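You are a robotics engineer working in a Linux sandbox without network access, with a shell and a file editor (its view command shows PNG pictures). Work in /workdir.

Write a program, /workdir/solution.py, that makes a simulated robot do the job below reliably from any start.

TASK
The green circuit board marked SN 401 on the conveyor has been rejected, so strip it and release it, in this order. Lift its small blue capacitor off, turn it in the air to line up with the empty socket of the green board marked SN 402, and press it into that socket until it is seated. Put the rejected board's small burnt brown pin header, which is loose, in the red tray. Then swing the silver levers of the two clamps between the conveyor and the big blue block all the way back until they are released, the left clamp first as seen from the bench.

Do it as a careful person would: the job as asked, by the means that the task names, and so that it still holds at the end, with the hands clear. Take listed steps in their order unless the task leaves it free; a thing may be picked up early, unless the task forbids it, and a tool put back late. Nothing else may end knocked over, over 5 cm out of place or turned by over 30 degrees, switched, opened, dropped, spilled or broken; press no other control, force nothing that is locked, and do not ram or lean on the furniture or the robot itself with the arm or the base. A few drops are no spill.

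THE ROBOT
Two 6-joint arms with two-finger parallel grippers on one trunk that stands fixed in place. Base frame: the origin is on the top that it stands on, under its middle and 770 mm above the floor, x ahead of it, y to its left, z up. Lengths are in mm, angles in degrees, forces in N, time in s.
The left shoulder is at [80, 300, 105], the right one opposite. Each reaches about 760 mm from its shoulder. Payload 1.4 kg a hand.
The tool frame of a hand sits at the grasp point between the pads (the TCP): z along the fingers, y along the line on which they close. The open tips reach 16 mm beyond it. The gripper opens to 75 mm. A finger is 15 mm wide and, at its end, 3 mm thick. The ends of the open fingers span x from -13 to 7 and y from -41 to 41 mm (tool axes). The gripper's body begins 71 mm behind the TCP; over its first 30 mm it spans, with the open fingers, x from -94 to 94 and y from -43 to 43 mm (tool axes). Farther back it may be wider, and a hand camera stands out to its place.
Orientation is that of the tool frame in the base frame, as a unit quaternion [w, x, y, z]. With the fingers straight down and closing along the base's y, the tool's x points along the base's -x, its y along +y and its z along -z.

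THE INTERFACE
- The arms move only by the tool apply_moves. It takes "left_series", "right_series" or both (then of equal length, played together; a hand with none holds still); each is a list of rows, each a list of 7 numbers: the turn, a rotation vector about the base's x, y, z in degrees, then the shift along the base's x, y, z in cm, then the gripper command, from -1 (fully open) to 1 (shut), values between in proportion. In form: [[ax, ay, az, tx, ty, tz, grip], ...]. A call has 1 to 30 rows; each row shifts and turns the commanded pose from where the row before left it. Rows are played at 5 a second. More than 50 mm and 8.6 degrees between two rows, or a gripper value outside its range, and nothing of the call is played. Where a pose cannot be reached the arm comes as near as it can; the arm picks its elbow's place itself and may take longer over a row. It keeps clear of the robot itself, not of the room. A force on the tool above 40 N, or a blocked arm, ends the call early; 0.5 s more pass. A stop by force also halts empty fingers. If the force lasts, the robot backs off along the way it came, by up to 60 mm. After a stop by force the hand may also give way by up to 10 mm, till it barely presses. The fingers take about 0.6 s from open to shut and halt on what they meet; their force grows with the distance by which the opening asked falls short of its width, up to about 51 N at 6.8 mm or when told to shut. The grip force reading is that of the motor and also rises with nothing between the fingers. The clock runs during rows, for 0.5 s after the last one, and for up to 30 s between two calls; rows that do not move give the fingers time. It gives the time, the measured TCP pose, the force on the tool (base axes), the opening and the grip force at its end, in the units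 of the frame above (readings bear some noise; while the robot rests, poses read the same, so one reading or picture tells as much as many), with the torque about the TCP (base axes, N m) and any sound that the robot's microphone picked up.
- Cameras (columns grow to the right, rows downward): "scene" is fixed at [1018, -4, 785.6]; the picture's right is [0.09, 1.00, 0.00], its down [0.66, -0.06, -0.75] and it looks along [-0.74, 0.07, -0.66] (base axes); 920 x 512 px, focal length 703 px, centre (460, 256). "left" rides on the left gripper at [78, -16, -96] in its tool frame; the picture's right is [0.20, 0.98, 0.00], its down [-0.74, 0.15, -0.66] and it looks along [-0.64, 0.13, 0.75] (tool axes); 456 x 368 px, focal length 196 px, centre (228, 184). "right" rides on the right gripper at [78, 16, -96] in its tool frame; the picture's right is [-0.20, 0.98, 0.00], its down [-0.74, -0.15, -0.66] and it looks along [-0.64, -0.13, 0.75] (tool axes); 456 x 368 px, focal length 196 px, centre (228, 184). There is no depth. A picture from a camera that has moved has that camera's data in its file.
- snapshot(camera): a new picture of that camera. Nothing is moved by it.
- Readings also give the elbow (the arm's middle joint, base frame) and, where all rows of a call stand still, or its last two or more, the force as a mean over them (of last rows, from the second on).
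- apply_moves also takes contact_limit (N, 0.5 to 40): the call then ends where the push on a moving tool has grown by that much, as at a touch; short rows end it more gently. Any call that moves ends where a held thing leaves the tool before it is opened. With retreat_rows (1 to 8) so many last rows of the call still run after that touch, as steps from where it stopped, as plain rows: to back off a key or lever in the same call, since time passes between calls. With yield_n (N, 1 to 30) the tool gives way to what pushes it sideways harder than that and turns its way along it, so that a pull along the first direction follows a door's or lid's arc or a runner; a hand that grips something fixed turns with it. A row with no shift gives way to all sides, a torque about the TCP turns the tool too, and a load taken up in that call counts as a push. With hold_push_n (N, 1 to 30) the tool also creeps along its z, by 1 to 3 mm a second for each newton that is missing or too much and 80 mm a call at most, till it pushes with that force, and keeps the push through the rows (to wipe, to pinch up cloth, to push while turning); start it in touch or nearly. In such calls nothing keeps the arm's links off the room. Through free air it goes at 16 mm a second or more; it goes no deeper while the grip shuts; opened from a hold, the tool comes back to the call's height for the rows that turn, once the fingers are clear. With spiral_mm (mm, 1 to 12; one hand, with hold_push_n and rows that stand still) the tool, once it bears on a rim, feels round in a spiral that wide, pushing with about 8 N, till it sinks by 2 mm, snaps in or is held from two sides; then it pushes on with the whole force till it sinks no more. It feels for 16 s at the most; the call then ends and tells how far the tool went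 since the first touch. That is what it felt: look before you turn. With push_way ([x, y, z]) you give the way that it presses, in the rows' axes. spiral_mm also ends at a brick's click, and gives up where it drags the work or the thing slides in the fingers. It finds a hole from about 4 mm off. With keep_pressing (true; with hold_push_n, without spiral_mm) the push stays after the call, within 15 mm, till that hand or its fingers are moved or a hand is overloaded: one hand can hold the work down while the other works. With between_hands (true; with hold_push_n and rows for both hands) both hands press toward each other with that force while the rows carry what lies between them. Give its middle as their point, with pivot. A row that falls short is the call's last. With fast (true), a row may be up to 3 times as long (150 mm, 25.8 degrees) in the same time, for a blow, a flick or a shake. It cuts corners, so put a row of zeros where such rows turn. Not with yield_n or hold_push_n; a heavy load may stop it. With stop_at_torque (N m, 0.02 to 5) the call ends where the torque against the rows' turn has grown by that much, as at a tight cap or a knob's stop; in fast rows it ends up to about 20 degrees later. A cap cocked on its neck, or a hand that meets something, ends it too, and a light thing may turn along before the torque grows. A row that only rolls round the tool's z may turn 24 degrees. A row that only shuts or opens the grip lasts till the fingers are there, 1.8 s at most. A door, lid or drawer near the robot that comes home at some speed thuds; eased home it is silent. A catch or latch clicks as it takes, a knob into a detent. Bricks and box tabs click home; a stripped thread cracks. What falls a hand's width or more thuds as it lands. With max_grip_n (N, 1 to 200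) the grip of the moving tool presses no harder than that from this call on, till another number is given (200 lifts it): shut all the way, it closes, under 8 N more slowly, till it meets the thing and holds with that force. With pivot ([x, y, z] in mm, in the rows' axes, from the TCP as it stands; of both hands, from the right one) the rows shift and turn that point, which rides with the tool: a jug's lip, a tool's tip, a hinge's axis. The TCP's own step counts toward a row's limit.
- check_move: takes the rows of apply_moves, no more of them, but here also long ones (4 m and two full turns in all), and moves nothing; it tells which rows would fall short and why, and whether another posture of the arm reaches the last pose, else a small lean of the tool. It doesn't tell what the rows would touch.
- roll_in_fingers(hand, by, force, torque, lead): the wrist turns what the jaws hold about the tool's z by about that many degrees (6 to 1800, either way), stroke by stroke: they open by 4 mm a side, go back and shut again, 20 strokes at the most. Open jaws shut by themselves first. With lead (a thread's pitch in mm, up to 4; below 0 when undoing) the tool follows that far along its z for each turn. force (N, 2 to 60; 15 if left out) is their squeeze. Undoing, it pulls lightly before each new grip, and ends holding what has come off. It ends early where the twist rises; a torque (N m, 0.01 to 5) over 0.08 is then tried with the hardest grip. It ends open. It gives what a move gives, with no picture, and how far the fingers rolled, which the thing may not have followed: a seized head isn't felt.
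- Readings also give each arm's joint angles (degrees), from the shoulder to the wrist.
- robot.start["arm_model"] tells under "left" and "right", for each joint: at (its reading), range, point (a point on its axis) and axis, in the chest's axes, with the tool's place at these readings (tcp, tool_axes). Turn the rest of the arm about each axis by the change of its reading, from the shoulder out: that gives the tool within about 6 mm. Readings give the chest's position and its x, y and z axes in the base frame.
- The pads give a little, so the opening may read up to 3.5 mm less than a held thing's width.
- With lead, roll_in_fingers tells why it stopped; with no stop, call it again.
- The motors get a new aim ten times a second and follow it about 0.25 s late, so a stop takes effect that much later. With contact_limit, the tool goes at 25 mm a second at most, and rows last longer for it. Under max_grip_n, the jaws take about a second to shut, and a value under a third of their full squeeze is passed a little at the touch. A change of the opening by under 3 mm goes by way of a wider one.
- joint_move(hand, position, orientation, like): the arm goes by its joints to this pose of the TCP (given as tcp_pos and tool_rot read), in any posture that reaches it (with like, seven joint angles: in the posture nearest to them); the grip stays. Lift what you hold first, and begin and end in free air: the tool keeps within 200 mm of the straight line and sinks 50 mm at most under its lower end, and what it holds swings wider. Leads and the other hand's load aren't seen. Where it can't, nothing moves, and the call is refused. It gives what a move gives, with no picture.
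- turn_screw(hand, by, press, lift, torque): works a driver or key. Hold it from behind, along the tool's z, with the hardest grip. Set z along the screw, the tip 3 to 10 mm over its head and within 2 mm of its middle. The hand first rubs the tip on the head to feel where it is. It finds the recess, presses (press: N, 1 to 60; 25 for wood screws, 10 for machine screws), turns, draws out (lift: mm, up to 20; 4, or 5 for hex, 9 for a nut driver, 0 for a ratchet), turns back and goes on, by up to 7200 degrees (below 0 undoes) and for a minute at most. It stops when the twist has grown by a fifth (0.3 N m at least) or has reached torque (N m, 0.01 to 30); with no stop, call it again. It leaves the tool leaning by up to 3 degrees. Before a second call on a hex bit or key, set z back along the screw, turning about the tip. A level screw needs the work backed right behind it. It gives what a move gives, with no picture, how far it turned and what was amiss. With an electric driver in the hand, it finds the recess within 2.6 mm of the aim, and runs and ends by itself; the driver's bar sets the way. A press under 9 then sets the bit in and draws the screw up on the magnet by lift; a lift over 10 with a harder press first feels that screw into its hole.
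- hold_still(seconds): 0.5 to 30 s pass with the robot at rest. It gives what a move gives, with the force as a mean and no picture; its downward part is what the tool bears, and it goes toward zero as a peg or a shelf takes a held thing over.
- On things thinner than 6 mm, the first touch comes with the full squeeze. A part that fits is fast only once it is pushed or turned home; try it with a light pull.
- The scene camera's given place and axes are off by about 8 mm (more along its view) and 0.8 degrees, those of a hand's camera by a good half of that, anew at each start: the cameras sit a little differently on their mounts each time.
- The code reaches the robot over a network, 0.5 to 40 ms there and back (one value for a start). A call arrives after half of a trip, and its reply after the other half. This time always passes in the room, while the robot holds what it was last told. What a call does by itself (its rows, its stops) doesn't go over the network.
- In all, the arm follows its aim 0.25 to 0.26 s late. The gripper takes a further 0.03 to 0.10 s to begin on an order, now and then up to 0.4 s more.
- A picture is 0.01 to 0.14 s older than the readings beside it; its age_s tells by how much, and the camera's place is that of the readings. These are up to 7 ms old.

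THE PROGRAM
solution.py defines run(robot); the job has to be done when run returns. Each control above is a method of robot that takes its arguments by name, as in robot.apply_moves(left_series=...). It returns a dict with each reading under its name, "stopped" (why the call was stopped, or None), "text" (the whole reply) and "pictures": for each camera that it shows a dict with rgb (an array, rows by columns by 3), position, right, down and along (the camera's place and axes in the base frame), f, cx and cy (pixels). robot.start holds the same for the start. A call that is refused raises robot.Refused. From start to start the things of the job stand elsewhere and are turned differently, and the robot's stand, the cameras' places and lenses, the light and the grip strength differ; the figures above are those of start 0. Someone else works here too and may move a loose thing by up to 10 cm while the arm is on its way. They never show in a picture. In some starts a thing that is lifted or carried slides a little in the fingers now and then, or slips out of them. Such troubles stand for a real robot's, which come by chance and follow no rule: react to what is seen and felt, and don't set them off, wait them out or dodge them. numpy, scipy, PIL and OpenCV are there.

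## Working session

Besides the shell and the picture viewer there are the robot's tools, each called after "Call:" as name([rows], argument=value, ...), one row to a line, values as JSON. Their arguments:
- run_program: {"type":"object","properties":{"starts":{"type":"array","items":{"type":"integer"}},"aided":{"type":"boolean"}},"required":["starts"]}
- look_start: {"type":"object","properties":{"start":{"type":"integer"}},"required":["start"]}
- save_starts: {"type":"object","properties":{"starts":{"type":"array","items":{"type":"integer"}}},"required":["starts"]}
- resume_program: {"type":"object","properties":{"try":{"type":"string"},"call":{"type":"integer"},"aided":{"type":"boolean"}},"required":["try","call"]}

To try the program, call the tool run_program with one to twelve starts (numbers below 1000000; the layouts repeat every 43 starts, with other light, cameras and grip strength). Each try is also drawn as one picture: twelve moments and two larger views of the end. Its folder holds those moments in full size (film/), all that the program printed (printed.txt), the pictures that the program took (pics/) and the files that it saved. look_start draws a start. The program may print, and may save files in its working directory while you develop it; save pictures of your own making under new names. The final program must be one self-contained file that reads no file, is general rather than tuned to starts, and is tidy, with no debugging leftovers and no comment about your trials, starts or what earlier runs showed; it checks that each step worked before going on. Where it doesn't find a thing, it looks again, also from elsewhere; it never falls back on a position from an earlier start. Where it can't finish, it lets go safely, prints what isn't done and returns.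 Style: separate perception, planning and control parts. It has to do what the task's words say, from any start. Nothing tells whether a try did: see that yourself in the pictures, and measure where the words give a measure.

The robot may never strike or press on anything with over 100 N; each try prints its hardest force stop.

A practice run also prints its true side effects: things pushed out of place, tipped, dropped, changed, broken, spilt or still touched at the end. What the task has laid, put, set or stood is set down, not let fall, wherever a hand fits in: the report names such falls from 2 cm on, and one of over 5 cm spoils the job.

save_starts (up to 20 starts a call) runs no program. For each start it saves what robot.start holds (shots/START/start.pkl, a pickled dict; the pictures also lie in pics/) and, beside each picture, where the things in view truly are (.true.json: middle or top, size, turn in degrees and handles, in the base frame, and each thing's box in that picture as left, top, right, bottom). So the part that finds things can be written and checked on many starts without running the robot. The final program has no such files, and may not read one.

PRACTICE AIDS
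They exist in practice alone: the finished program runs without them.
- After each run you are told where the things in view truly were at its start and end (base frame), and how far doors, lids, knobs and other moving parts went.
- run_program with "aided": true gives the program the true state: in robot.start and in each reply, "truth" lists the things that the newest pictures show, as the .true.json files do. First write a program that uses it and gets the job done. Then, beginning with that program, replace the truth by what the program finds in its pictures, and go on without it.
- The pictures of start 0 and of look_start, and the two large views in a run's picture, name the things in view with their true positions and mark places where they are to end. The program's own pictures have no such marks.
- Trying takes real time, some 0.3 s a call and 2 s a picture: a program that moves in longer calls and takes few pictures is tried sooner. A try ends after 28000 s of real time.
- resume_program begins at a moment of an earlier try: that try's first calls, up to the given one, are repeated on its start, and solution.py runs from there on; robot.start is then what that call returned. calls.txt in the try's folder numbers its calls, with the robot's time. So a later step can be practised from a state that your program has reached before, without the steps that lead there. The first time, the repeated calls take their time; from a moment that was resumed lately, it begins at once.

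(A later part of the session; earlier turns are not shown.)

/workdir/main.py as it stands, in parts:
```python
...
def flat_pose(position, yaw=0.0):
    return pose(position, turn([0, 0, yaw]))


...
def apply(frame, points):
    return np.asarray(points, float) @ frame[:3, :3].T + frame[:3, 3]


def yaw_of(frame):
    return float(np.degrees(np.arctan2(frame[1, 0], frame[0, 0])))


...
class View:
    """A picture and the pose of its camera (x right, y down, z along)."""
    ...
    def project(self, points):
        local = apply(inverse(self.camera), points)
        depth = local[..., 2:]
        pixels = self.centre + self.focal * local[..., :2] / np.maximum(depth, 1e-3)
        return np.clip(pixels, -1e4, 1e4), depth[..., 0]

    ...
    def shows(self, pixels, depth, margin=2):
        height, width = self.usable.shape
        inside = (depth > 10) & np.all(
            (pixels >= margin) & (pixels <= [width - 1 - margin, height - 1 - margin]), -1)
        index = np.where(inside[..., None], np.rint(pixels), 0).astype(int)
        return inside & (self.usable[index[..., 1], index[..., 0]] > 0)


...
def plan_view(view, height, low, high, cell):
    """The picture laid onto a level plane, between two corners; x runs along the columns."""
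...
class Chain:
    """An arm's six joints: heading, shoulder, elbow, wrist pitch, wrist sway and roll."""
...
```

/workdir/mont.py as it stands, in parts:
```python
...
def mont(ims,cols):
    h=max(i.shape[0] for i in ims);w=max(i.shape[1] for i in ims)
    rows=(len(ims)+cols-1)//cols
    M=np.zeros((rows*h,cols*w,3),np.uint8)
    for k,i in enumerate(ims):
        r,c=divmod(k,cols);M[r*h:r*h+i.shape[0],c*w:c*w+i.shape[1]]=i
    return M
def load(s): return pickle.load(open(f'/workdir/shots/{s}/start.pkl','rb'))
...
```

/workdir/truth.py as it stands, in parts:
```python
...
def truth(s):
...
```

```bash
cd /workdir && cat solution.py truth.py showlog.py viz.py t2.py t6.py; ls runs; ls runs/017_start9; ls shots/0 shots/0/pics; cat shots/0/pics/*scene.true.json | head -80
```

```text
import sys
sys.path.insert(0,'/workdir')
from exp import *
def run(robot):
    x=X(robot)
    try: job(x,robot)
    finally: x.save()
def job(x,robot):
    import io,contextlib
    T=x.T;quiet=lambda:contextlib.redirect_stdout(io.StringIO());h=x.H['left']
    with quiet():
        x.mount(h)
        x.go(h,x.viewpose(h,T['spare'][:3,3],110));x.sight(h,'spare',True)
        x.go(h,x.viewpose(h,T['rej'][:3,3],120));x.sight(h,'rej',True,[(CAPACITOR,T['rej']@CAPL)])
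    S=lambda:T['rej']@flat_pose([0,0,0],90)
    def now(name):
        r=robot.snapshot(camera='scene');t=r['truth'];t=t['things'] if isinstance(t,dict) else t
        return [a['now'] for a in t if a['name']==name+' swing clamp']
    for name,piv in (('left',[93,52,45.5]),('right',[93,-75,43.5])):
        h.set_opening(26)
        P=apply(S(),piv);rad=np.degrees(np.arctan2(P[1]-300,P[0]-60))
        def lp(a,back=0,z=0):
            rod=turn([0,0,a])@[.87,0,.49];ez=tool_axes(rad,tilt)[:,2];ey=unit(np.cross(rod,ez));R=np.c_[np.cross(ey,ez),ey,ez]
            return S()@pose(np.array(piv)+19*rod+[0,0,z]-R@[1,0,8+back],R)
        for tilt in range(45,85,2):
            qs=[h.chain.joints_for(lp(*a)) for a in ((0,),(-58,),(0,30,15),(-58,30,15))]
            if all(q is not None and q[2]>25 for q in qs): break
        print('tilt',tilt)
        x.go(h,lp(0,70,20))
        with quiet(): x.sight(h,'rej',tag='lever')
        h.glide(lp(0,25,8))
        with quiet(): x.sight(h,'rej',tag='lever')
        h.glide(lp(0),speed=25);x.look(h,'lever');h.set_opening(0);print(h.opening,now(name));x.look(h,'lever')
        for a in (-4,-8,-12,-16,-22,-30,-40,-50,-58,-64):
            st=h.glide(lp(a),speed=25)
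            print(a,st,now(name),(h.tool-lp(a))[:3,3],turn_of(h.tool@inverse(lp(a))),h.force,h.reply['left_torque'],h.opening,h.reply.get('sound') or '')
        x.look(h,'lever');h.glide(lp(-58));h.set_opening(26);h.glide(lp(-58,25,10),lp(-30,70,20));x.look(h,'lever')
    x.go(h,x.viewpose(h,T['rej'][:3,3]+[40,0,20],120));x.sight(h,'rej')
import json,pickle
from viz import *
def truth(s):
    T={}
    for k in [k for k in range(60) if k%43==s%43]:
        for c in ['scene','left','right']:
            for t in json.load(open(f'/workdir/shots/{k}/pics/000_{c}.true.json'))['things']:
                T.setdefault(t['name'],t)
    c=T['blue capacitor']['centre'];o=dict(rej=M.flat_pose([c[0],c[1],157],-90),tray=M.flat_pose([*T['reject tray']['centre'][:2],0],T['reject tray']['yaw']))
    if 'board SN 402 socket' in T: t=T['board SN 402 socket'];o['spare']=M.flat_pose([*t['top'][:2],1.6],t['yaw'])
    return o
from viz import *
import glob,sys
d=sorted(glob.glob('runs/*'))[-1] if len(sys.argv)<2 or sys.argv[1]=='-' else glob.glob('runs/%s*'%sys.argv[1])[0]
L=pickle.load(open(d+'/log.pkl','rb'));tags=sys.argv[2].split(',') if len(sys.argv)>2 else None
ims=[]
for i,e in enumerate(L):
    if tags and e[0] not in tags and str(i) not in tags: continue
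    v=e[2];im=np.clip(v.rgb[...,::-1],0,255).astype(np.uint8)
    im=cv2.resize(im[20:230,88:368],None,fx=2,fy=2,interpolation=cv2.INTER_CUBIC)
    m=cv2.resize(v.usable[20:230,88:368],None,fx=2,fy=2,interpolation=cv2.INTER_NEAREST)
    cv2.drawContours(im,cv2.findContours(m,cv2.RETR_LIST,cv2.CHAIN_APPROX_SIMPLE)[0],-1,(0,255,255),1)
    ims.append(lab(im[::-1,::-1],f'{i} {e[0]}'))
cv2.imwrite('v/m.png',mont(ims,3))
from mont import *
import main as M
def draw(view,models,scale=3,crop=None,margin=15):
    im=cv2.resize(np.clip(view.rgb[...,::-1],0,255).astype(np.uint8),None,fx=scale,fy=scale,interpolation=cv2.INTER_CUBIC)
    allp=[]
    for k,(parts,fr) in enumerate(models):
        pr=M.probe_edges(view,parts,fr,2,[m for j,m in enumerate(models) if j!=k])
        if pr is None: continue
        r,w,_=M.edge_terms(pr,fr,fr[:3,3],0.8)
        px=view.project(M.apply(fr,pr.points))[0];allp.append(px)
        for p,rr,ww in zip(px,r,w):
            q=((p+.5)*scale-.5)*16
            cv2.circle(im,(int(q[0]),int(q[1])),20,(255,0,255) if (ww>.5 and abs(rr)<.7) else (0,0,255),-1,cv2.LINE_AA,4)
    if crop is True and allp:
        a=np.concatenate(allp);lo=np.maximum(a.min(0)-margin,0).astype(int);hi=(a.max(0)+margin).astype(int);crop=(lo[0],lo[1],hi[0],hi[1])
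    if crop and crop is not True: im=im[crop[1]*scale:crop[3]*scale,crop[0]*scale:crop[2]*scale]
    return im
from truth import *
import time
np.set_printoptions(precision=0,suppress=True,linewidth=150)
out={}
for s in range(60):
    v=M.View(load(s)['pictures']['scene']);T=truth(s);t=time.time();line=f'{s}'
    for name,h,lo,hi,yaws in [('rej',157,(400,-350),(750,400),np.arange(-110,-69,5)),('spare',1.6,(-50,-550),(480,600),np.arange(-180,180,6))]:
        F=[]
        for g in M.board_guesses(v,h,lo,hi,yaws):
            F.append(M.fit_model([v],M.BOARD,g,[10,10,8,1,1,5],4))
        F.sort(key=lambda f:-f.support)
        line+=f' | {name} '+' '.join(f'{f.support:.2f}' for f in F)
        if F and name in T:
            f=F[0];line+=f" {f.pose[:3,3]-T[name][:3,3]} {M.wrap(M.yaw_of(f.pose)-M.yaw_of(T[name])):.0f}"
            if name=='rej': out[s]=f.pose
    print(line,round(time.time()-t,1))
pickle.dump(out,open('rej_scene.pkl','wb'))
from truth import *
import time,itertools
np.set_printoptions(precision=0,suppress=True,linewidth=170)
st=load(0);ch={h:M.Chain(st['arm_model'][h],np.array(st['chest position'])) for h in('left','right')}
def grasp(heading,tilt,top,depth):
    R=M.tool_axes(heading,tilt);low=min((R@[7,0,16])[2],(R@[-5,0,16])[2]);c=R@[1,0,9]
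    return M.pose([-c[0],-c[1],top-depth-low],R)
def space(h,T,w):
    S=T['rej']@M.flat_pose([0,0,0],90);o=ch['right' if h=='left' else 'left']
    return M.Space(ch[h],h,[(M.CONVEYOR+M.CLAMP_SWEEP+M.INSTRUMENTS,S),(M.BENCH+M.POLE,np.eye(4)),(M.TRAY_WALLS,T['tray'])],M.FOOT_BALLS+[*o.foot,0],w)
def ok(h,sp,poses):
    Q=[ch[h].joints_for(p) for p in poses]
    if any(q is None for q in Q): return None
    Q=np.array(Q);sl=ch[h].slack(Q).min()
    if sl<4 or Q[:,2].min()<20: return None
    c=sp.clearance(Q,False).min()
    return (c,sl) if c>4 else None
for s in range(43):
    T=truth(s)
    if 'spare' not in T: continue
    cap=M.flat_pose([*T['rej'][:2,3],174],-48);out=[]
    for h in ch:
      for hd in (0,90):
        sp=space(h,T,40 if hd==0 else 70);good=[];pk=[]
        for tilt in range(20,66,2):
            G=grasp(hd,tilt,11,12);P=cap@G;back=-P[:3,2]*[1,1,0]
            a=ok(h,sp,[P,M.pose([0,0,12])@P,M.pose(M.unit(back)*30+[0,0,35])@P])
            if not a: continue
            pk.append(tilt)
            for flip in (0,180):
                P=T['spare']@M.flat_pose([0,0,11],flip)@G
                b=ok(h,sp,[P,M.pose([0,0,30])@P])
                if b: good.append((tilt,round(min(a[0],b[0])),round(min(a[1],b[1]))))
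        out.append(f"{h[0]}{hd} pick {pk[:1]} {good[:1]}{good[-1][0] if good else ''}" if pk else '')
    print(s,T['rej'][:2,3],T['spare'][:2,3],round(M.yaw_of(T['spare'])),' | '.join(o for o in out if o))
002_start1
005_start0
006_start0
007_start0
008_start2
008_start3
008_start4
008_start6
008_start7
008_start9
009_start2
010_start17
010_start3
010_start6
010_start7
010_start9
011_start2
012_start2
013_start3
014_start4
015_start9
016_start9
017_start9
calls.txt
film
film.png
log.pkl
pics
printed.txt
solution.py
shots/0:
pics
start.pkl

shots/0/pics:
000_left.json
000_left.png
000_left.true.json
000_right.json
000_right.png
000_right.true.json
000_scene.json
000_scene.png
000_scene.true.json
{"time_s": 0.0, "things": [{"name": "blue capacitor", "centre": [524.0, 124.0, 174.0], "size": [50.0, 19.0, 22.0], "yaw": -48.0, "tilt": 0, "foot_top_z": [163.0, 185.0], "box": [505, 336, 547, 382]}, {"name": "board SN 402 socket", "top": [242.0, 121.0, 2.0], "size": [52.0, 21.0], "yaw": 53.0}, {"name": "burnt pin header", "centre": [495.0, 124.0, 162.0], "size": [18.0, 10.0, 11.0], "yaw": -90.0, "tilt": 0, "foot_top_z": [157.0, 168.0], "box": [512, 341, 527, 352]}, {"name": "reject tray", "centre": [192.0, -149.0, 16.0], "size": [160.0, 110.0, 32.0], "yaw": -32.0, "tilt": 0, "foot_top_z": [0.0, 32.0], "box": [250, 227, 367, 323]}, {"name": "left swing clamp", "centre": [594.0, 187.0, 199.0], "handles": [[634.0, 176.0, 212.0]], "moves": "turns", "axis": [0.0, 0.0, 1.0], "pivot": [617.0, 176.0, 198.0], "now": 58.0, "shut_open": [0.0, 58.0], "box": [590, 367, 616, 426]}, {"name": "right swing clamp", "centre": [594.0, 59.0, 198.0], "handles": [[634.0, 48.0, 210.0]], "moves": "turns", "axis": [0.0, 0.0, 1.0], "pivot": [617.0, 49.0, 196.0], "now": 58.0, "shut_open": [0.0, 58.0], "box":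 [461, 377, 493, 438]}, {"name": "board carrier", "centre": [524.0, -376.0, 156.0], "size": [178.0, 100.0, 9.0], "yaw": -90.0, "tilt": 0, "foot_top_z": [151.0, 160.0], "box": [0, 360, 157, 451]}, {"name": "left clamp piston", "centre": [568.0, 192.0, 169.0], "moves": "slides", "axis": [0.0, 0.0, -1.0], "now": 1.6, "shut_open": [0.0, 4.0], "box": [592, 387, 598, 396]}, {"name": "board carrier", "centre": [524.0, 124.0, 156.0], "size": [178.0, 100.0, 9.0], "yaw": -90.0, "tilt": 0, "foot_top_z": [151.0, 160.0], "box": [442, 328, 615, 415]}, {"name": "circuit board", "centre": [524.0, 124.0, 159.0], "size": [158.0, 82.0, 8.0], "yaw": -90.0, "tilt": 0, "foot_top_z": [155.0, 163.0], "box": [451, 336, 602, 404]}, {"name": "small pin header", "centre": [625.0, -308.0, 165.0], "size": [18.0, 10.0, 11.0], "yaw": -115.0, "tilt": 0, "foot_top_z": [160.0, 171.0], "box": [86, 474, 109, 490]}, {"name": "small pin header", "centre": [628.0, -332.0, 165.0], "size": [18.0, 10.0, 11.0], "yaw": -68.0, "tilt": 0, "foot_top_z": [160.0, 171.0], "box": [59, 478, 82, 496]}, {"name": "small pin header", "centre": [631.0, -356.0, 165.0], "size": [18.0, 10.0, 11.0], "yaw": -71.0, "tilt": 0, "foot_top_z": [160.0, 171.0], "box": [32, 484, 54, 501]}, {"name": "small pin header", "centre": [625.0, -380.0, 165.0], "size": [18.0, 10.0, 11.0], "yaw": -74.0, "tilt": 0, "foot_top_z": [160.0, 171.0], "box": [7, 480, 30, 497]}, {"name": "small pin header", "centre": [654.0, -312.0, 165.0], "size": [18.0, 10.0, 11.0], "yaw": -77.0, "tilt": 0, "foot_top_z": [160.0, 171.0], "box": [73, 502, 95, 512]}, {"name": "small pin header", "centre": [651.0, -360.0, 165.0], "size": [18.0, 10.0, 11.0], "yaw": -83.0, "tilt": 0, "foot_top_z": [160.0, 171.0], "box": [20, 505, 43, 512]}]}
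```

View /workdir/start0/pics/000_scene.png

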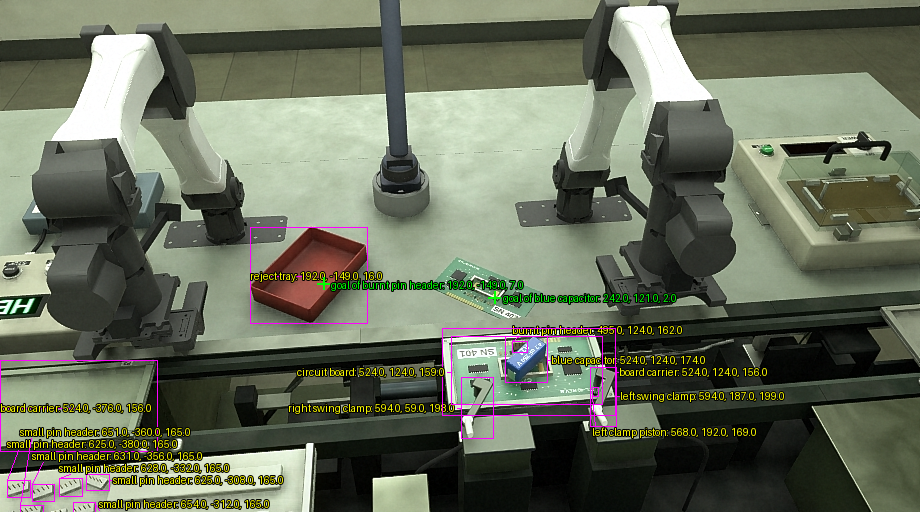

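```bash
cd /workdir && export OMP_NUM_THREADS=1 && cat mont.py && python -c "
from viz import *
import glob
for r in ['013_start3','014_start4','015_start9','016_start9','017_start9']:
    L=pickle.load(open('runs/'+r+'/log.pkl','rb'));print(r,[(i,e[0]) for i,e in enumerate(L)])
"; python showlog.py 015 3,4,5,6,7,8
```

```text
import sys,cv2,numpy as np,pickle
def mont(ims,cols):
    h=max(i.shape[0] for i in ims);w=max(i.shape[1] for i in ims)
    rows=(len(ims)+cols-1)//cols
    M=np.zeros((rows*h,cols*w,3),np.uint8)
    for k,i in enumerate(ims):
        r,c=divmod(k,cols);M[r*h:r*h+i.shape[0],c*w:c*w+i.shape[1]]=i
    return M
def load(s): return pickle.load(open(f'/workdir/shots/{s}/start.pkl','rb'))
def proj(p,P):
    d=np.asarray(P,float)-p['position']
    return np.stack([p['cx']+p['f']*(d@p['right'])/(d@p['along']),p['cy']+p['f']*(d@p['down'])/(d@p['along'])],-1)
def lab(i,t):
    i=np.ascontiguousarray(i);cv2.putText(i,str(t),(4,16),0,0.55,(0,255,255),2);return i
013_start3 [(0, 'mount'), (1, 'spare'), (2, 'spare'), (3, 'rej'), (4, 'rej'), (5, 'rej'), (6, 'rej'), (7, 'closed'), (8, 'lifted'), (9, 'over'), (10, 'over'), (11, 'over'), (12, 'pressed'), (13, 'after')]
014_start4 [(0, 'mount'), (1, 'spare'), (2, 'spare'), (3, 'rej'), (4, 'rej'), (5, 'rej'), (6, 'over'), (7, 'over'), (8, 'over'), (9, 'over'), (10, 'over'), (11, 'over'), (12, 'over'), (13, 'over'), (14, 'over'), (15, 'over'), (16, 'over'), (17, 'over'), (18, 'over'), (19, 'over'), (20, 'over'), (21, 'over'), (22, 'over'), (23, 'over'), (24, 'over'), (25, 'over'), (26, 'over'), (27, 'over'), (28, 'over'), (29, 'over'), (30, 'over'), (31, 'over'), (32, 'over'), (33, 'over'), (34, 'over'), (35, 'over'), (36, 'over'), (37, 'over')]
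015_start9 [(0, 'mount'), (1, 'spare'), (2, 'spare'), (3, 'rej'), (4, 'rej'), (5, 'rej'), (6, 'over'), (7, 'over'), (8, 'after'), (9, 'hdr'), (10, 'hdr'), (11, 'hdr'), (12, 'hdr'), (13, 'hdr'), (14, 'hdr'), (15, 'hdr closed'), (16, 'hdr up'), (17, 'tray'), (18, 'tray'), (19, 'tray'), (20, 'tray'), (21, 'lever'), (22, 'lever'), (23, 'lever'), (24, 'lever'), (25, 'lever'), (26, 'lever'), (27, 'lever'), (28, 'lever'), (29, 'lever'), (30, 'lever'), (31, 'lever'), (32, 'lever')]
016_start9 [(0, 'mount'), (1, 'spare'), (2, 'rej'), (3, 'lever'), (4, 'lever'), (5, 'lever'), (6, 'lever'), (7, 'lever'), (8, 'lever')]
017_start9 [(0, 'mount'), (1, 'spare'), (2, 'rej'), (3, 'lever'), (4, 'lever'), (5, 'lever'), (6, 'lever'), (7, 'lever'), (8, 'lever'), (9, 'lever'), (10, 'lever'), (11, 'lever'), (12, 'lever'), (13, 'lever'), (14, 'lever'), (15, 'rej')]
```

View /workdir/v/m.png

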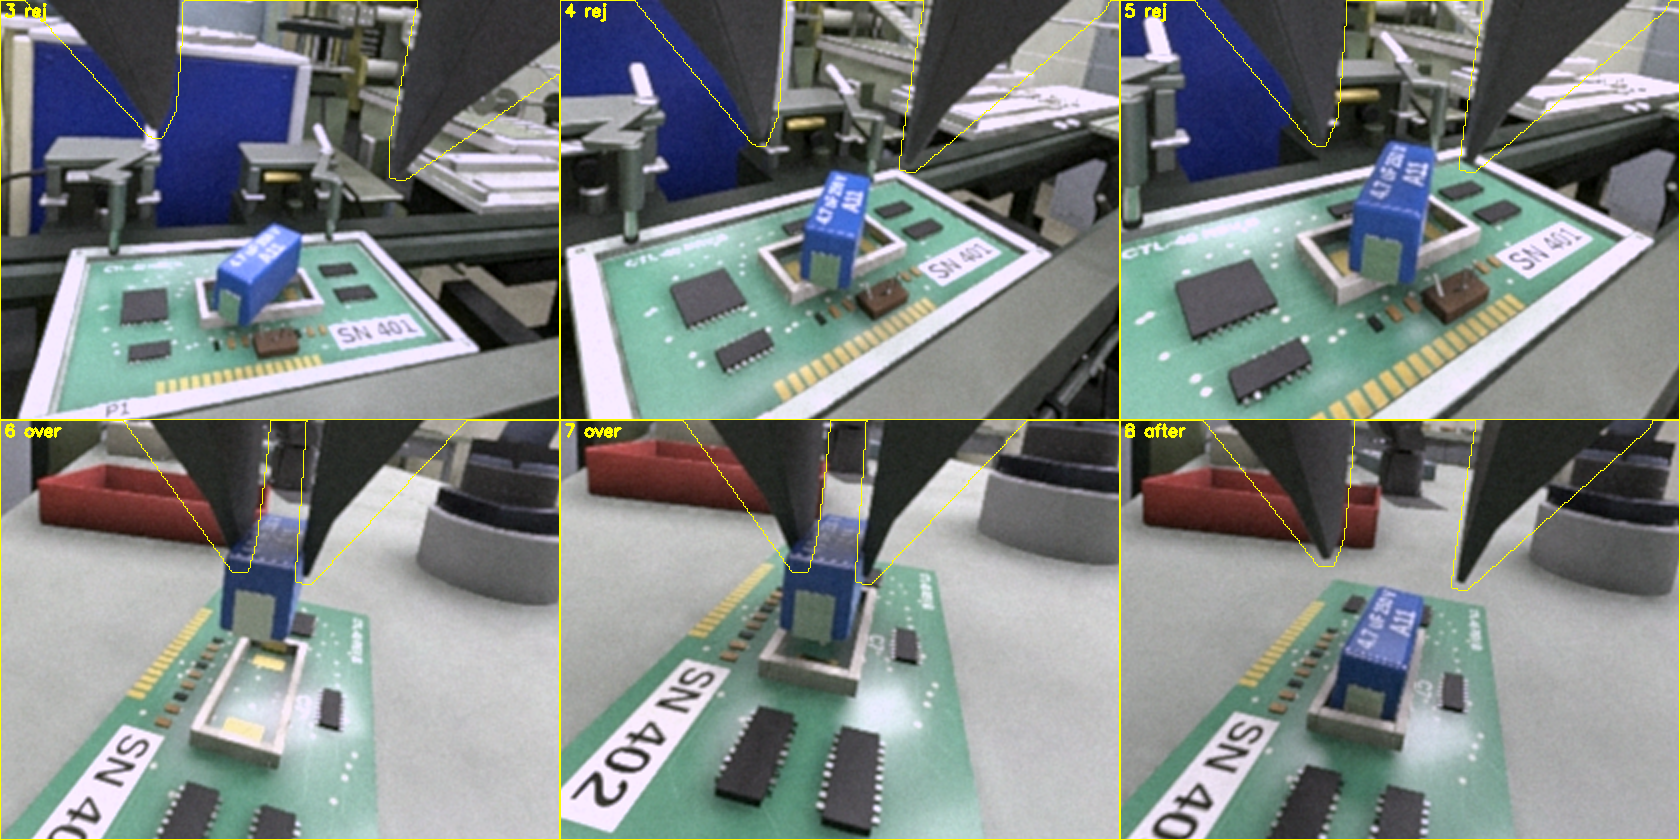

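```bash
cd /workdir && export OMP_NUM_THREADS=1 && python showlog.py 015 9,13,16,17,19,20 && cp v/m.png v/m1.png && python showlog.py 017 3,4,6,7,8,9,11,13,15
```

```text
(no output)
```

View /workdir/v/m1.png

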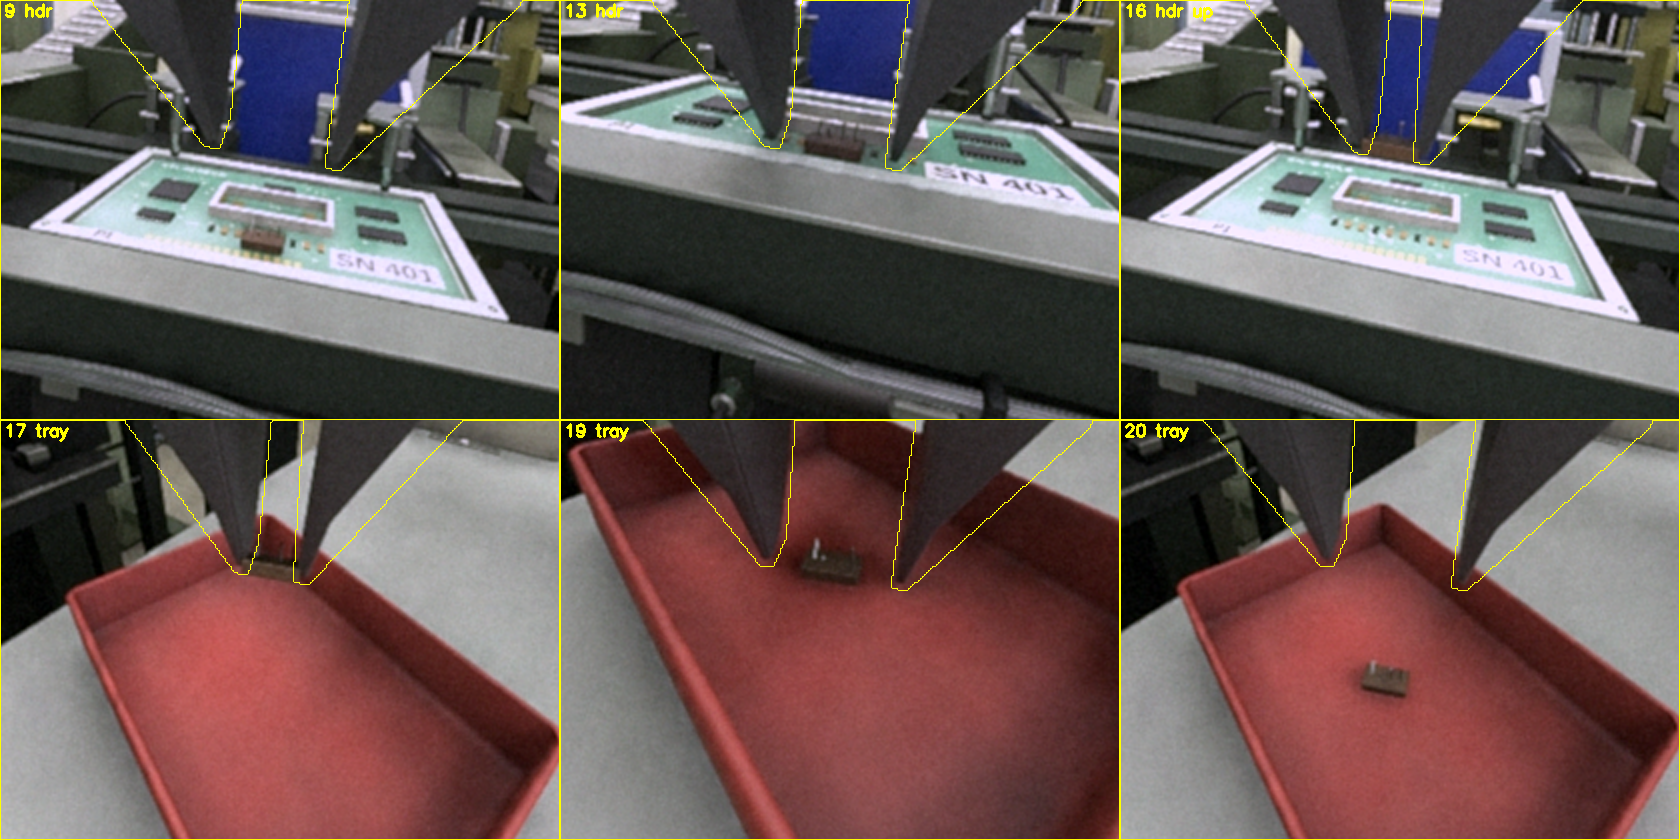

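View /workdir/v/m.png

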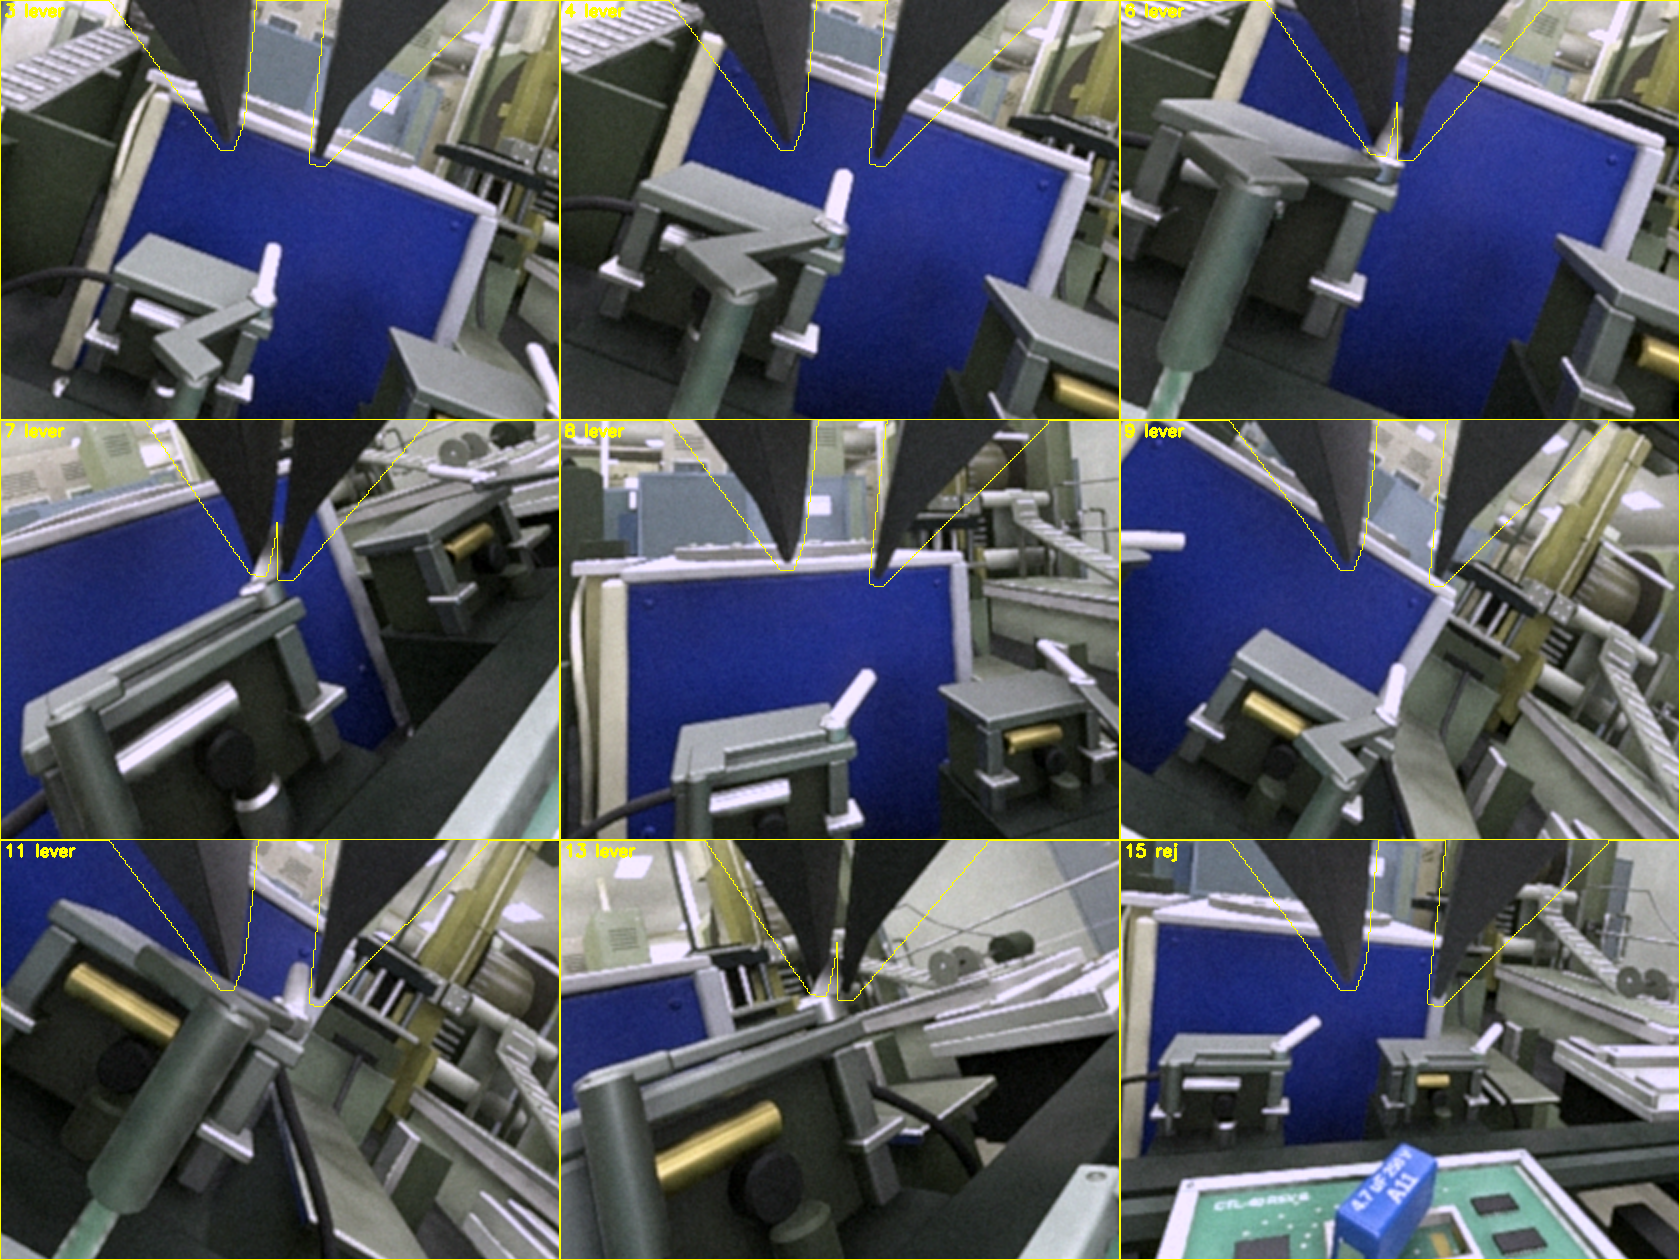

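```bash
cd /workdir && export OMP_NUM_THREADS=1 && python -c "
from truth import *
for s in range(43):
    T=truth(s);st=load(s)
    print(s,T['rej'][:2,3],'spare',(T['spare'][:2,3],round(M.yaw_of(T['spare']))) if 'spare' in T else None,'tray',T['tray'][:2,3],round(M.yaw_of(T['tray'])))
st=load(0);c=M.Chain(st['arm_model']['left'],np.array(st['chest position']));print(c.limits.round(),c.links,c.foot,c.hand)
" | sed 's/array//g'; tail -30 runs/017_start9/calls.txt | cut -c1-150
```

```text
0 [524. 124.] spare (([242., 121.]), 53) tray [ 192. -149.] -32
1 [574.  24.] spare (([282., 171.]), -5) tray [ 248. -269.] -136
2 [574. 124.] spare (([287.,  63.]), -61) tray [ 315. -224.] 95
3 [524.  74.] spare (([276.,  47.]), 130) tray [ 221. -294.] -111
4 [574.  74.] spare (([262., 141.]), 149) tray [ 247. -155.] -159
5 [524.  74.] spare (([227., 428.]), 59) tray [266. 185.] 6
6 [574.  24.] spare (([331., 223.]), 132) tray [ 259. -116.] 35
7 [524.  74.] spare (([209., 142.]), -1) tray [272. -89.] 37
8 [524.  74.] spare (([211.,  71.]), -40) tray [ 219. -221.] 0
9 [524.  74.] spare (([206., 107.]), 62) tray [ 230. -108.] -16
10 [524. 124.] spare (([205., 252.]), -90) tray [196.  29.] 82
11 [574.  24.] spare (([113.,  80.]), -90) tray [ 241. -204.] -93
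12 [574.  74.] spare (([273., 132.]), -22) tray [ 322. -235.] -52
13 [524.  24.] spare (([285., 193.]), -92) tray [262. -76.] 41
14 [574.  74.] spare (([306., 130.]), -18) tray [ 305. -181.] -20
15 [574.  74.] spare (([ 99., 130.]), -90) tray [247. -74.] 27
16 [574.  74.] spare (([311., 144.]), 51) tray [ 272. -114.] -122
17 [574. 124.] spare (([324., 147.]), 169) tray [ 251. -246.] 109
18 [524.  74.] spare (([195.,  10.]), -110) tray [ 246. -212.] 81
19 [524.  74.] spare (([249.,  73.]), 77) tray [ 260. -129.] 54
20 [574.  24.] spare (([253., 262.]), 3) tray [271.  36.] -97
21 [524. 124.] spare (([238., 210.]), 165) tray [ 218. -137.] 22
22 [524.  74.] spare (([227., 223.]), 7) tray [209. -93.] -16
23 [524.  24.] spare (([253., 170.]), -106) tray [ 238. -342.] -76
24 [524.  74.] spare None tray [ 267. -216.] 2
25 [524.  74.] spare (([266.,  27.]), 163) tray [ 249. -150.] -101
26 [524. 124.] spare (([282.,  85.]), 170) tray [ 285. -171.] 122
27 [524.  74.] spare (([102., 130.]), -90) tray [ 199. -114.] -135
28 [524.  74.] spare (([255., -29.]), 39) tray [ 281. -308.] 169
29 [574.  74.] spare (([254., 228.]), -57) tray [325. -55.] 166
30 [574.  74.] spare (([342.,  96.]), -64) tray [ 334. -297.] -100
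31 [524.  74.] spare (([ 85., 130.]), -90) tray [195. -38.] -8
32 [574.  24.] spare None tray [ 316. -220.] -58
33 [574.  24.] spare (([248.,  66.]), -79) tray [ 292. -402.] 15
34 [524.  74.] spare (([288.,  81.]), 54) tray [ 208. -116.] -134
35 [574. -76.] spare (([243., 222.]), -127) tray [ 241. -246.] -31
36 [524.  74.] spare (([188.,  68.]), -112) tray [ 220. -148.] -32
37 [524.  74.] spare (([275., 121.]), -98) tray [ 270. -239.] -132
38 [524.  74.] spare (([197., 210.]), -58) tray [ 187. -161.] -160
39 [574.  24.] spare (([337., 307.]), -128) tray [302. -40.] -99
40 [524. 124.] spare (([210.,  81.]), 114) tray [ 293. -131.] 71
41 [524.  74.] spare (([208., 170.]), 167) tray [255.  -1.] -169
42 [524.  74.] spare (([285.,  81.]), 153) tray [ 258. -100.] -148
[[-173.  148.]
 [ -88.  118.]
 [ -12.  161.]
 [ -74.  102.]
 [ -88.   88.]
 [-118.  118.]] [ 20.00025    264.00835214 252.19573747  73.96885589] [ 60.  300.1 104.9] [-4.39700931e+01 -4.90185305e-02 -1.66281822e+02]
49 58.3 s apply_moves
50 58.3 s snapshot
51 58.3 s snapshot
52 60.2 s apply_moves
53 60.2 s snapshot
54 62.4 s apply_moves
55 62.4 s snapshot
56 64.5 s apply_moves
57 64.5 s snapshot
58 66.7 s apply_moves
59 66.7 s snapshot
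60 69.2 s apply_moves
61 69.2 s snapshot
62 72.4 s apply_moves
63 72.4 s snapshot
64 75.9 s apply_moves
65 75.9 s snapshot
66 79.3 s apply_moves
67 79.3 s snapshot
68 82.0 s apply_moves
69 82.0 s snapshot
70 84.6 s apply_moves
71 84.6 s snapshot
72 84.6 s snapshot
73 86.3 s apply_moves
74 87.2 s apply_moves
75 91.3 s apply_moves
76 91.3 s snapshot
77 93.2 s apply_moves
78 93.2 s snapshot
```

```bash
cd /workdir && export OMP_NUM_THREADS=1 && python -c "
from truth import *
ims=[lab(cv2.resize(load(s)['pictures']['scene']['rgb'][...,::-1],None,fx=.6,fy=.6,interpolation=cv2.INTER_AREA),s) for s in (15,23,24,27,28,31,32,35,38)]
cv2.imwrite('v/m.png',mont(ims,3))"
```

```text
(no output)
```

View /workdir/v/m.png

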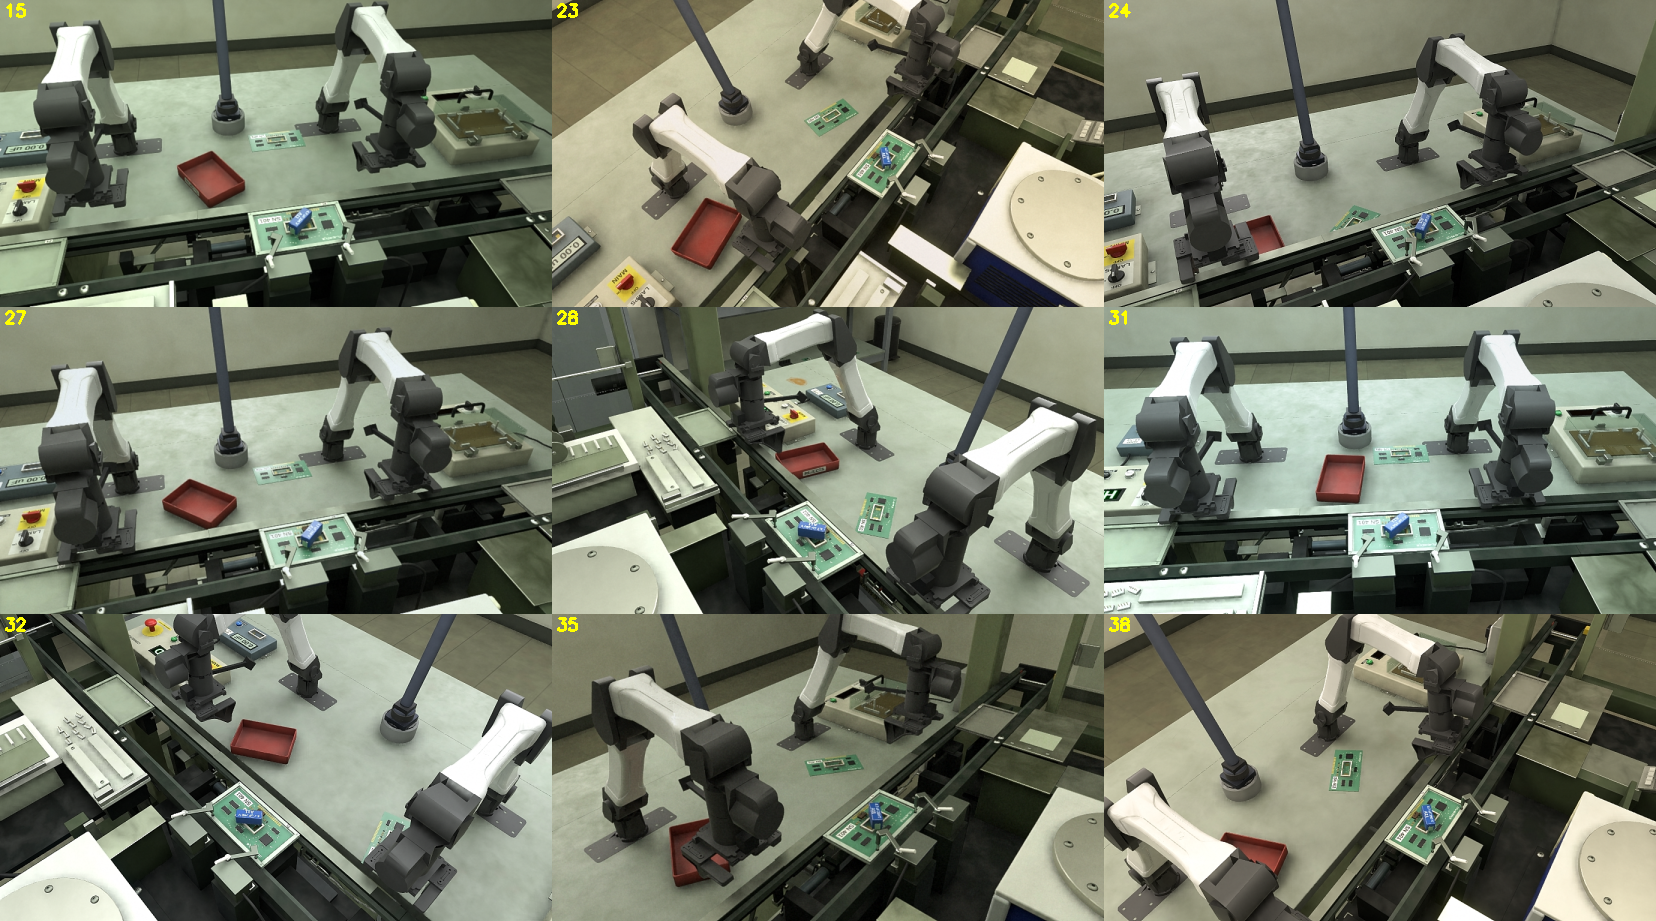

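```bash
cd /workdir && export OMP_NUM_THREADS=1 && cat > t10.py <<'E'
from truth import *
R=pickle.load(open('rej_scene.pkl','rb'))
ims=[]
for s in (0,23,28,35):
    v=M.View(load(s)['pictures']['scene']);S=R[s]@M.flat_pose([0,0,0],90)
    for z in (45,):
        p=M.plan_view(v,S[2,3]+z,S[:2,3]+[20,-115],S[:2,3]+[150,125],.3)
        im=np.clip(p.rgb[...,::-1]*1.3,0,255).astype(np.uint8).copy()
        for x in range(20,150,10):
            for y in range(-110,125,10):
                cv2.circle(im,(int((x-20)/.3),int((y+115)/.3)),2 if x%50==0 and y%50==0 else 1,(0,0,255) if x%50==0 and y%50==0 else (0,255,255),-1)
        ims.append(lab(im[::-1],s))
cv2.imwrite('v/m.png',mont(ims,4))
out=[]
for s in range(60):
    v=M.View(load(s)['pictures']['scene']);S=R[s]@M.flat_pose([0,0,0],90)
    px,d=v.project(M.apply(S,[[120,52,58],[120,-75,58],[105,-97,58],[93,110,45]]))
    if not v.shows(px,d).all(): out.append(s)
print('levers out of scene view',out)
E
python t10.py
```

```text
levers out of scene view []
```

View /workdir/v/m.png

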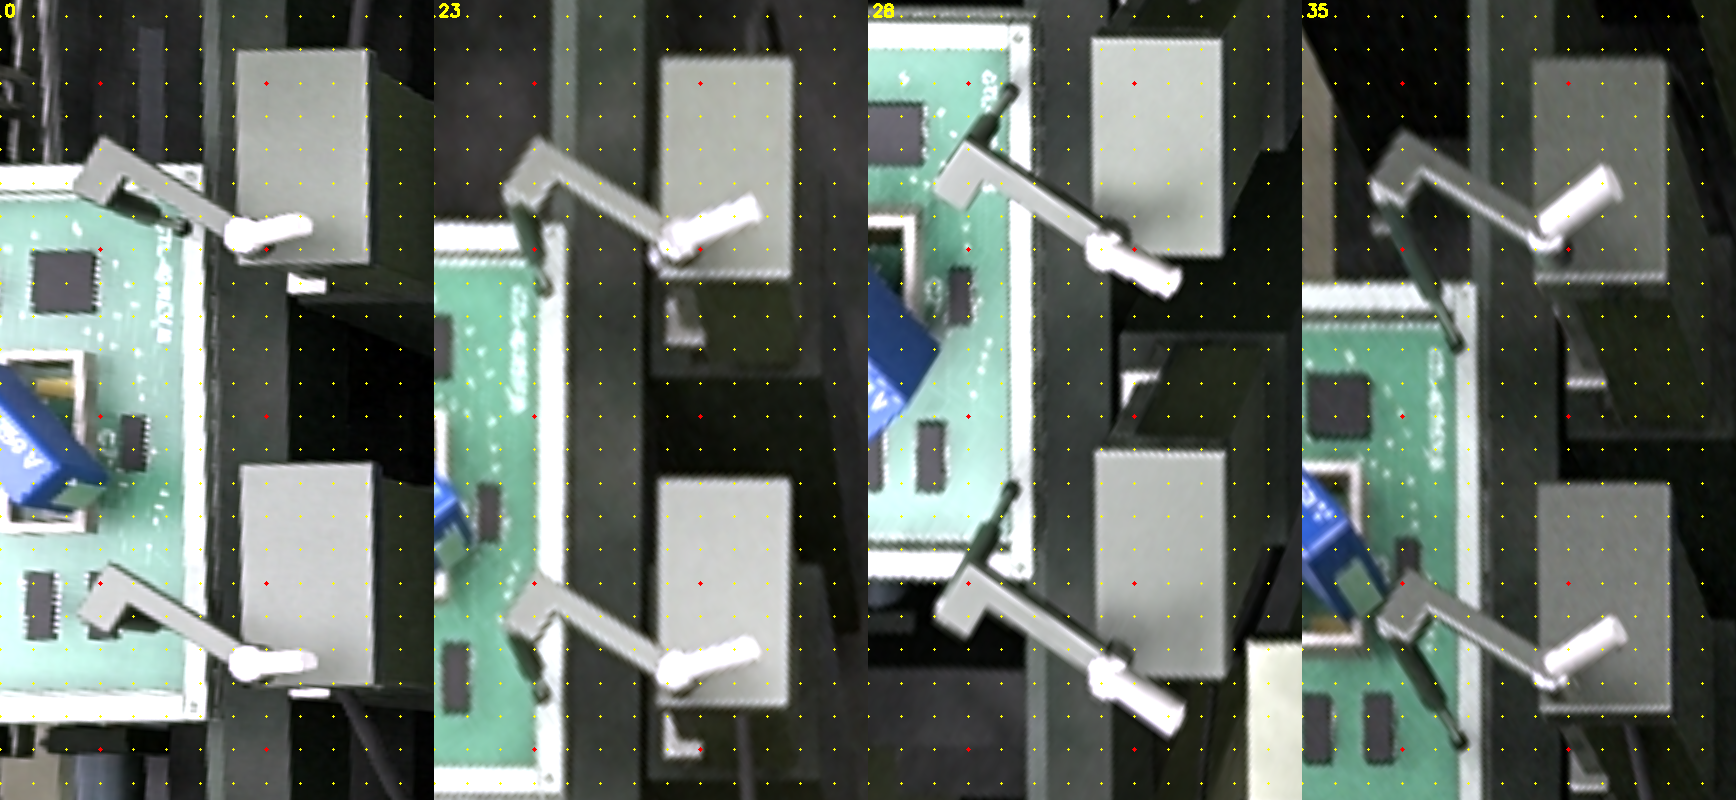

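```bash
cd /workdir && tail -22 runs/013_start3/printed.txt | cut -c1-190; echo; grep -n "" runs/015_start9/printed.txt | sed -n 1,16p | cut -c1-190; sed -n 8,32p runs/015_start9/solution.py
```

```text
-9 None [9.  0.  0.3] [ 0.1 -2.5  0.2] [-2.2  2.6 13.5] 17.6 None
time: 43.8
left_tcp_pos: [273.8, 29.5, 43.4]
left_tool_rot: [0.325, 0.408, 0.838, -0.157]
left_ft_force: [-2.2, 2.6, 13.5]
left_torque: [0.36, 0.3, 0.02]
left_gripper_width: 17.6
left_gripper_force: 59.6
left_joint angles: [51.8, -6.0, 0.0, 137.4, 6.4, 90.0, -0.2]
left_elbow: [55.0, 306.0, 368.0]
right_tcp_pos: [398.8, -297.4, 131.1]
right_tool_rot: [0.003, 0.003, 1.0, 0.002]
right_ft_force: [-0.5, 0.7, -0.6]
right_torque: [0.0, 0.0, 0.01]
right_gripper_width: 75.0
right_gripper_force: 0.1
right_joint angles: [0.2, 24.9, 0.0, 72.8, 82.1, 89.8, 0.6]
right_elbow: [191.1, -300.1, 345.0]
left joints allow a turn about the tool's z of: [120.0, -120.0]
chest position: [-0.3, -0.1, 105.0]
chest axes: [[1.0, 0.0, 0.0001], [0.0, 1.0, 0.0], [-0.0001, 0.0, 1.0]]
spare 0.87 458 moved [ 2.3 -1.6  0.4] [-0.  -0.2 -0.3] z 1.9 [-0.2 -0.2] [-0.  -0.1  2.2  1.5 -0.  -0.2  0.   0.   3.5]

1:4 [-0.7  1.1  1.9] [ 2.8 -0.5  1.6]
2:1 [0.1 1.  0.9] [-4.   1.8 -2. ]
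3:-1 [-0.4  0.9 -0.2] [ 0.5 -0.6  2.2]
4:-3 [ 0.2  0.7 -0.5] [ 2.9 -1.2  5.2]
5:16.6
6:None 16.8
7:tilt 51
8:10 None [-4.1  7.3  2.3] [-10.    6.    1.3] None
9:-10 None [-4.4 13.9  2.5] [-2.1  3.3  8.1] None
10:-25 None [-2.8 18.6  2.4] [-9.9  8.4  2. ] None
11:-40 None [-0.2 22.7  3.1] [3.  5.2 7.3] None
12:-50 None [ 2.1 24.8  3.2] [4.1 5.3 6.7] None
13:-60 None [ 5.2 26.4  3.8] [6.6 7.3 5.2] None
14:tilt 61
15:10 None [-1.2  4.1  2. ] [-0.5  0.8  8.2] None
16:-10 None [-1.2 10.8  1. ] [-4.8  4.9  4.2] None
def job(x,robot):
    import io,contextlib
    T=x.T;quiet=lambda:contextlib.redirect_stdout(io.StringIO())
    with quiet(): h,held,flip=fetch(x,46 if T['rej'][0,3]>550 else 36)
    seat=lambda:T['spare']@flat_pose([0,0,11],flip)
    over=lambda z,dx=0,dy=0,yaw=0:seat()@pose([dx,dy,z],turn([0,0,yaw]))@inverse(held)
    def see():
        with quiet(): v,W=x.sight(h,'spare',False,[(CAPACITOR,h.tool@held)],'over')
        return fit_model([v],CAPACITOR,h.tool@held,[3,3,3,2,2,2],4,blockers=[(BOARD,T['spare'])])
    f=see();h.glide(over(14));f=see();held=inverse(h.tool)@f.pose
    h.glide(over(8),speed=20);K=[]
    for z in (0,-3,-6,-9,-12):
        h.glide(over(z,z*.8),speed=15);h.set_opening(0,4);K.append((h.posture,h.posture_at(h.aim),h.reply))
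    h.glide(over(0));h.set_opening(40);h.glide(over(30));x.look(h,'after')
    # header
    H=lambda:T['rej']@pose([0,-29,0])@flat_pose([0,0,0],90)
    tilt=50 if T['rej'][0,3]>550 else 38
    def hg(back,z):
        R=tool_axes(0,tilt);return H()@pose(np.array([-1-back,0,z])-R@[7,0,16],R)
    h.set_opening(36);x.go(h,hg(30,50))
    with quiet():
        x.sight(h,'rej',tag='hdr');h.glide(hg(5,20));x.sight(h,'rej',tag='hdr')
    for z in (4,1,-1,-3):
        h.glide(hg(0,z),speed=20)
        with quiet(): x.sight(h,'rej',tag='hdr')
```

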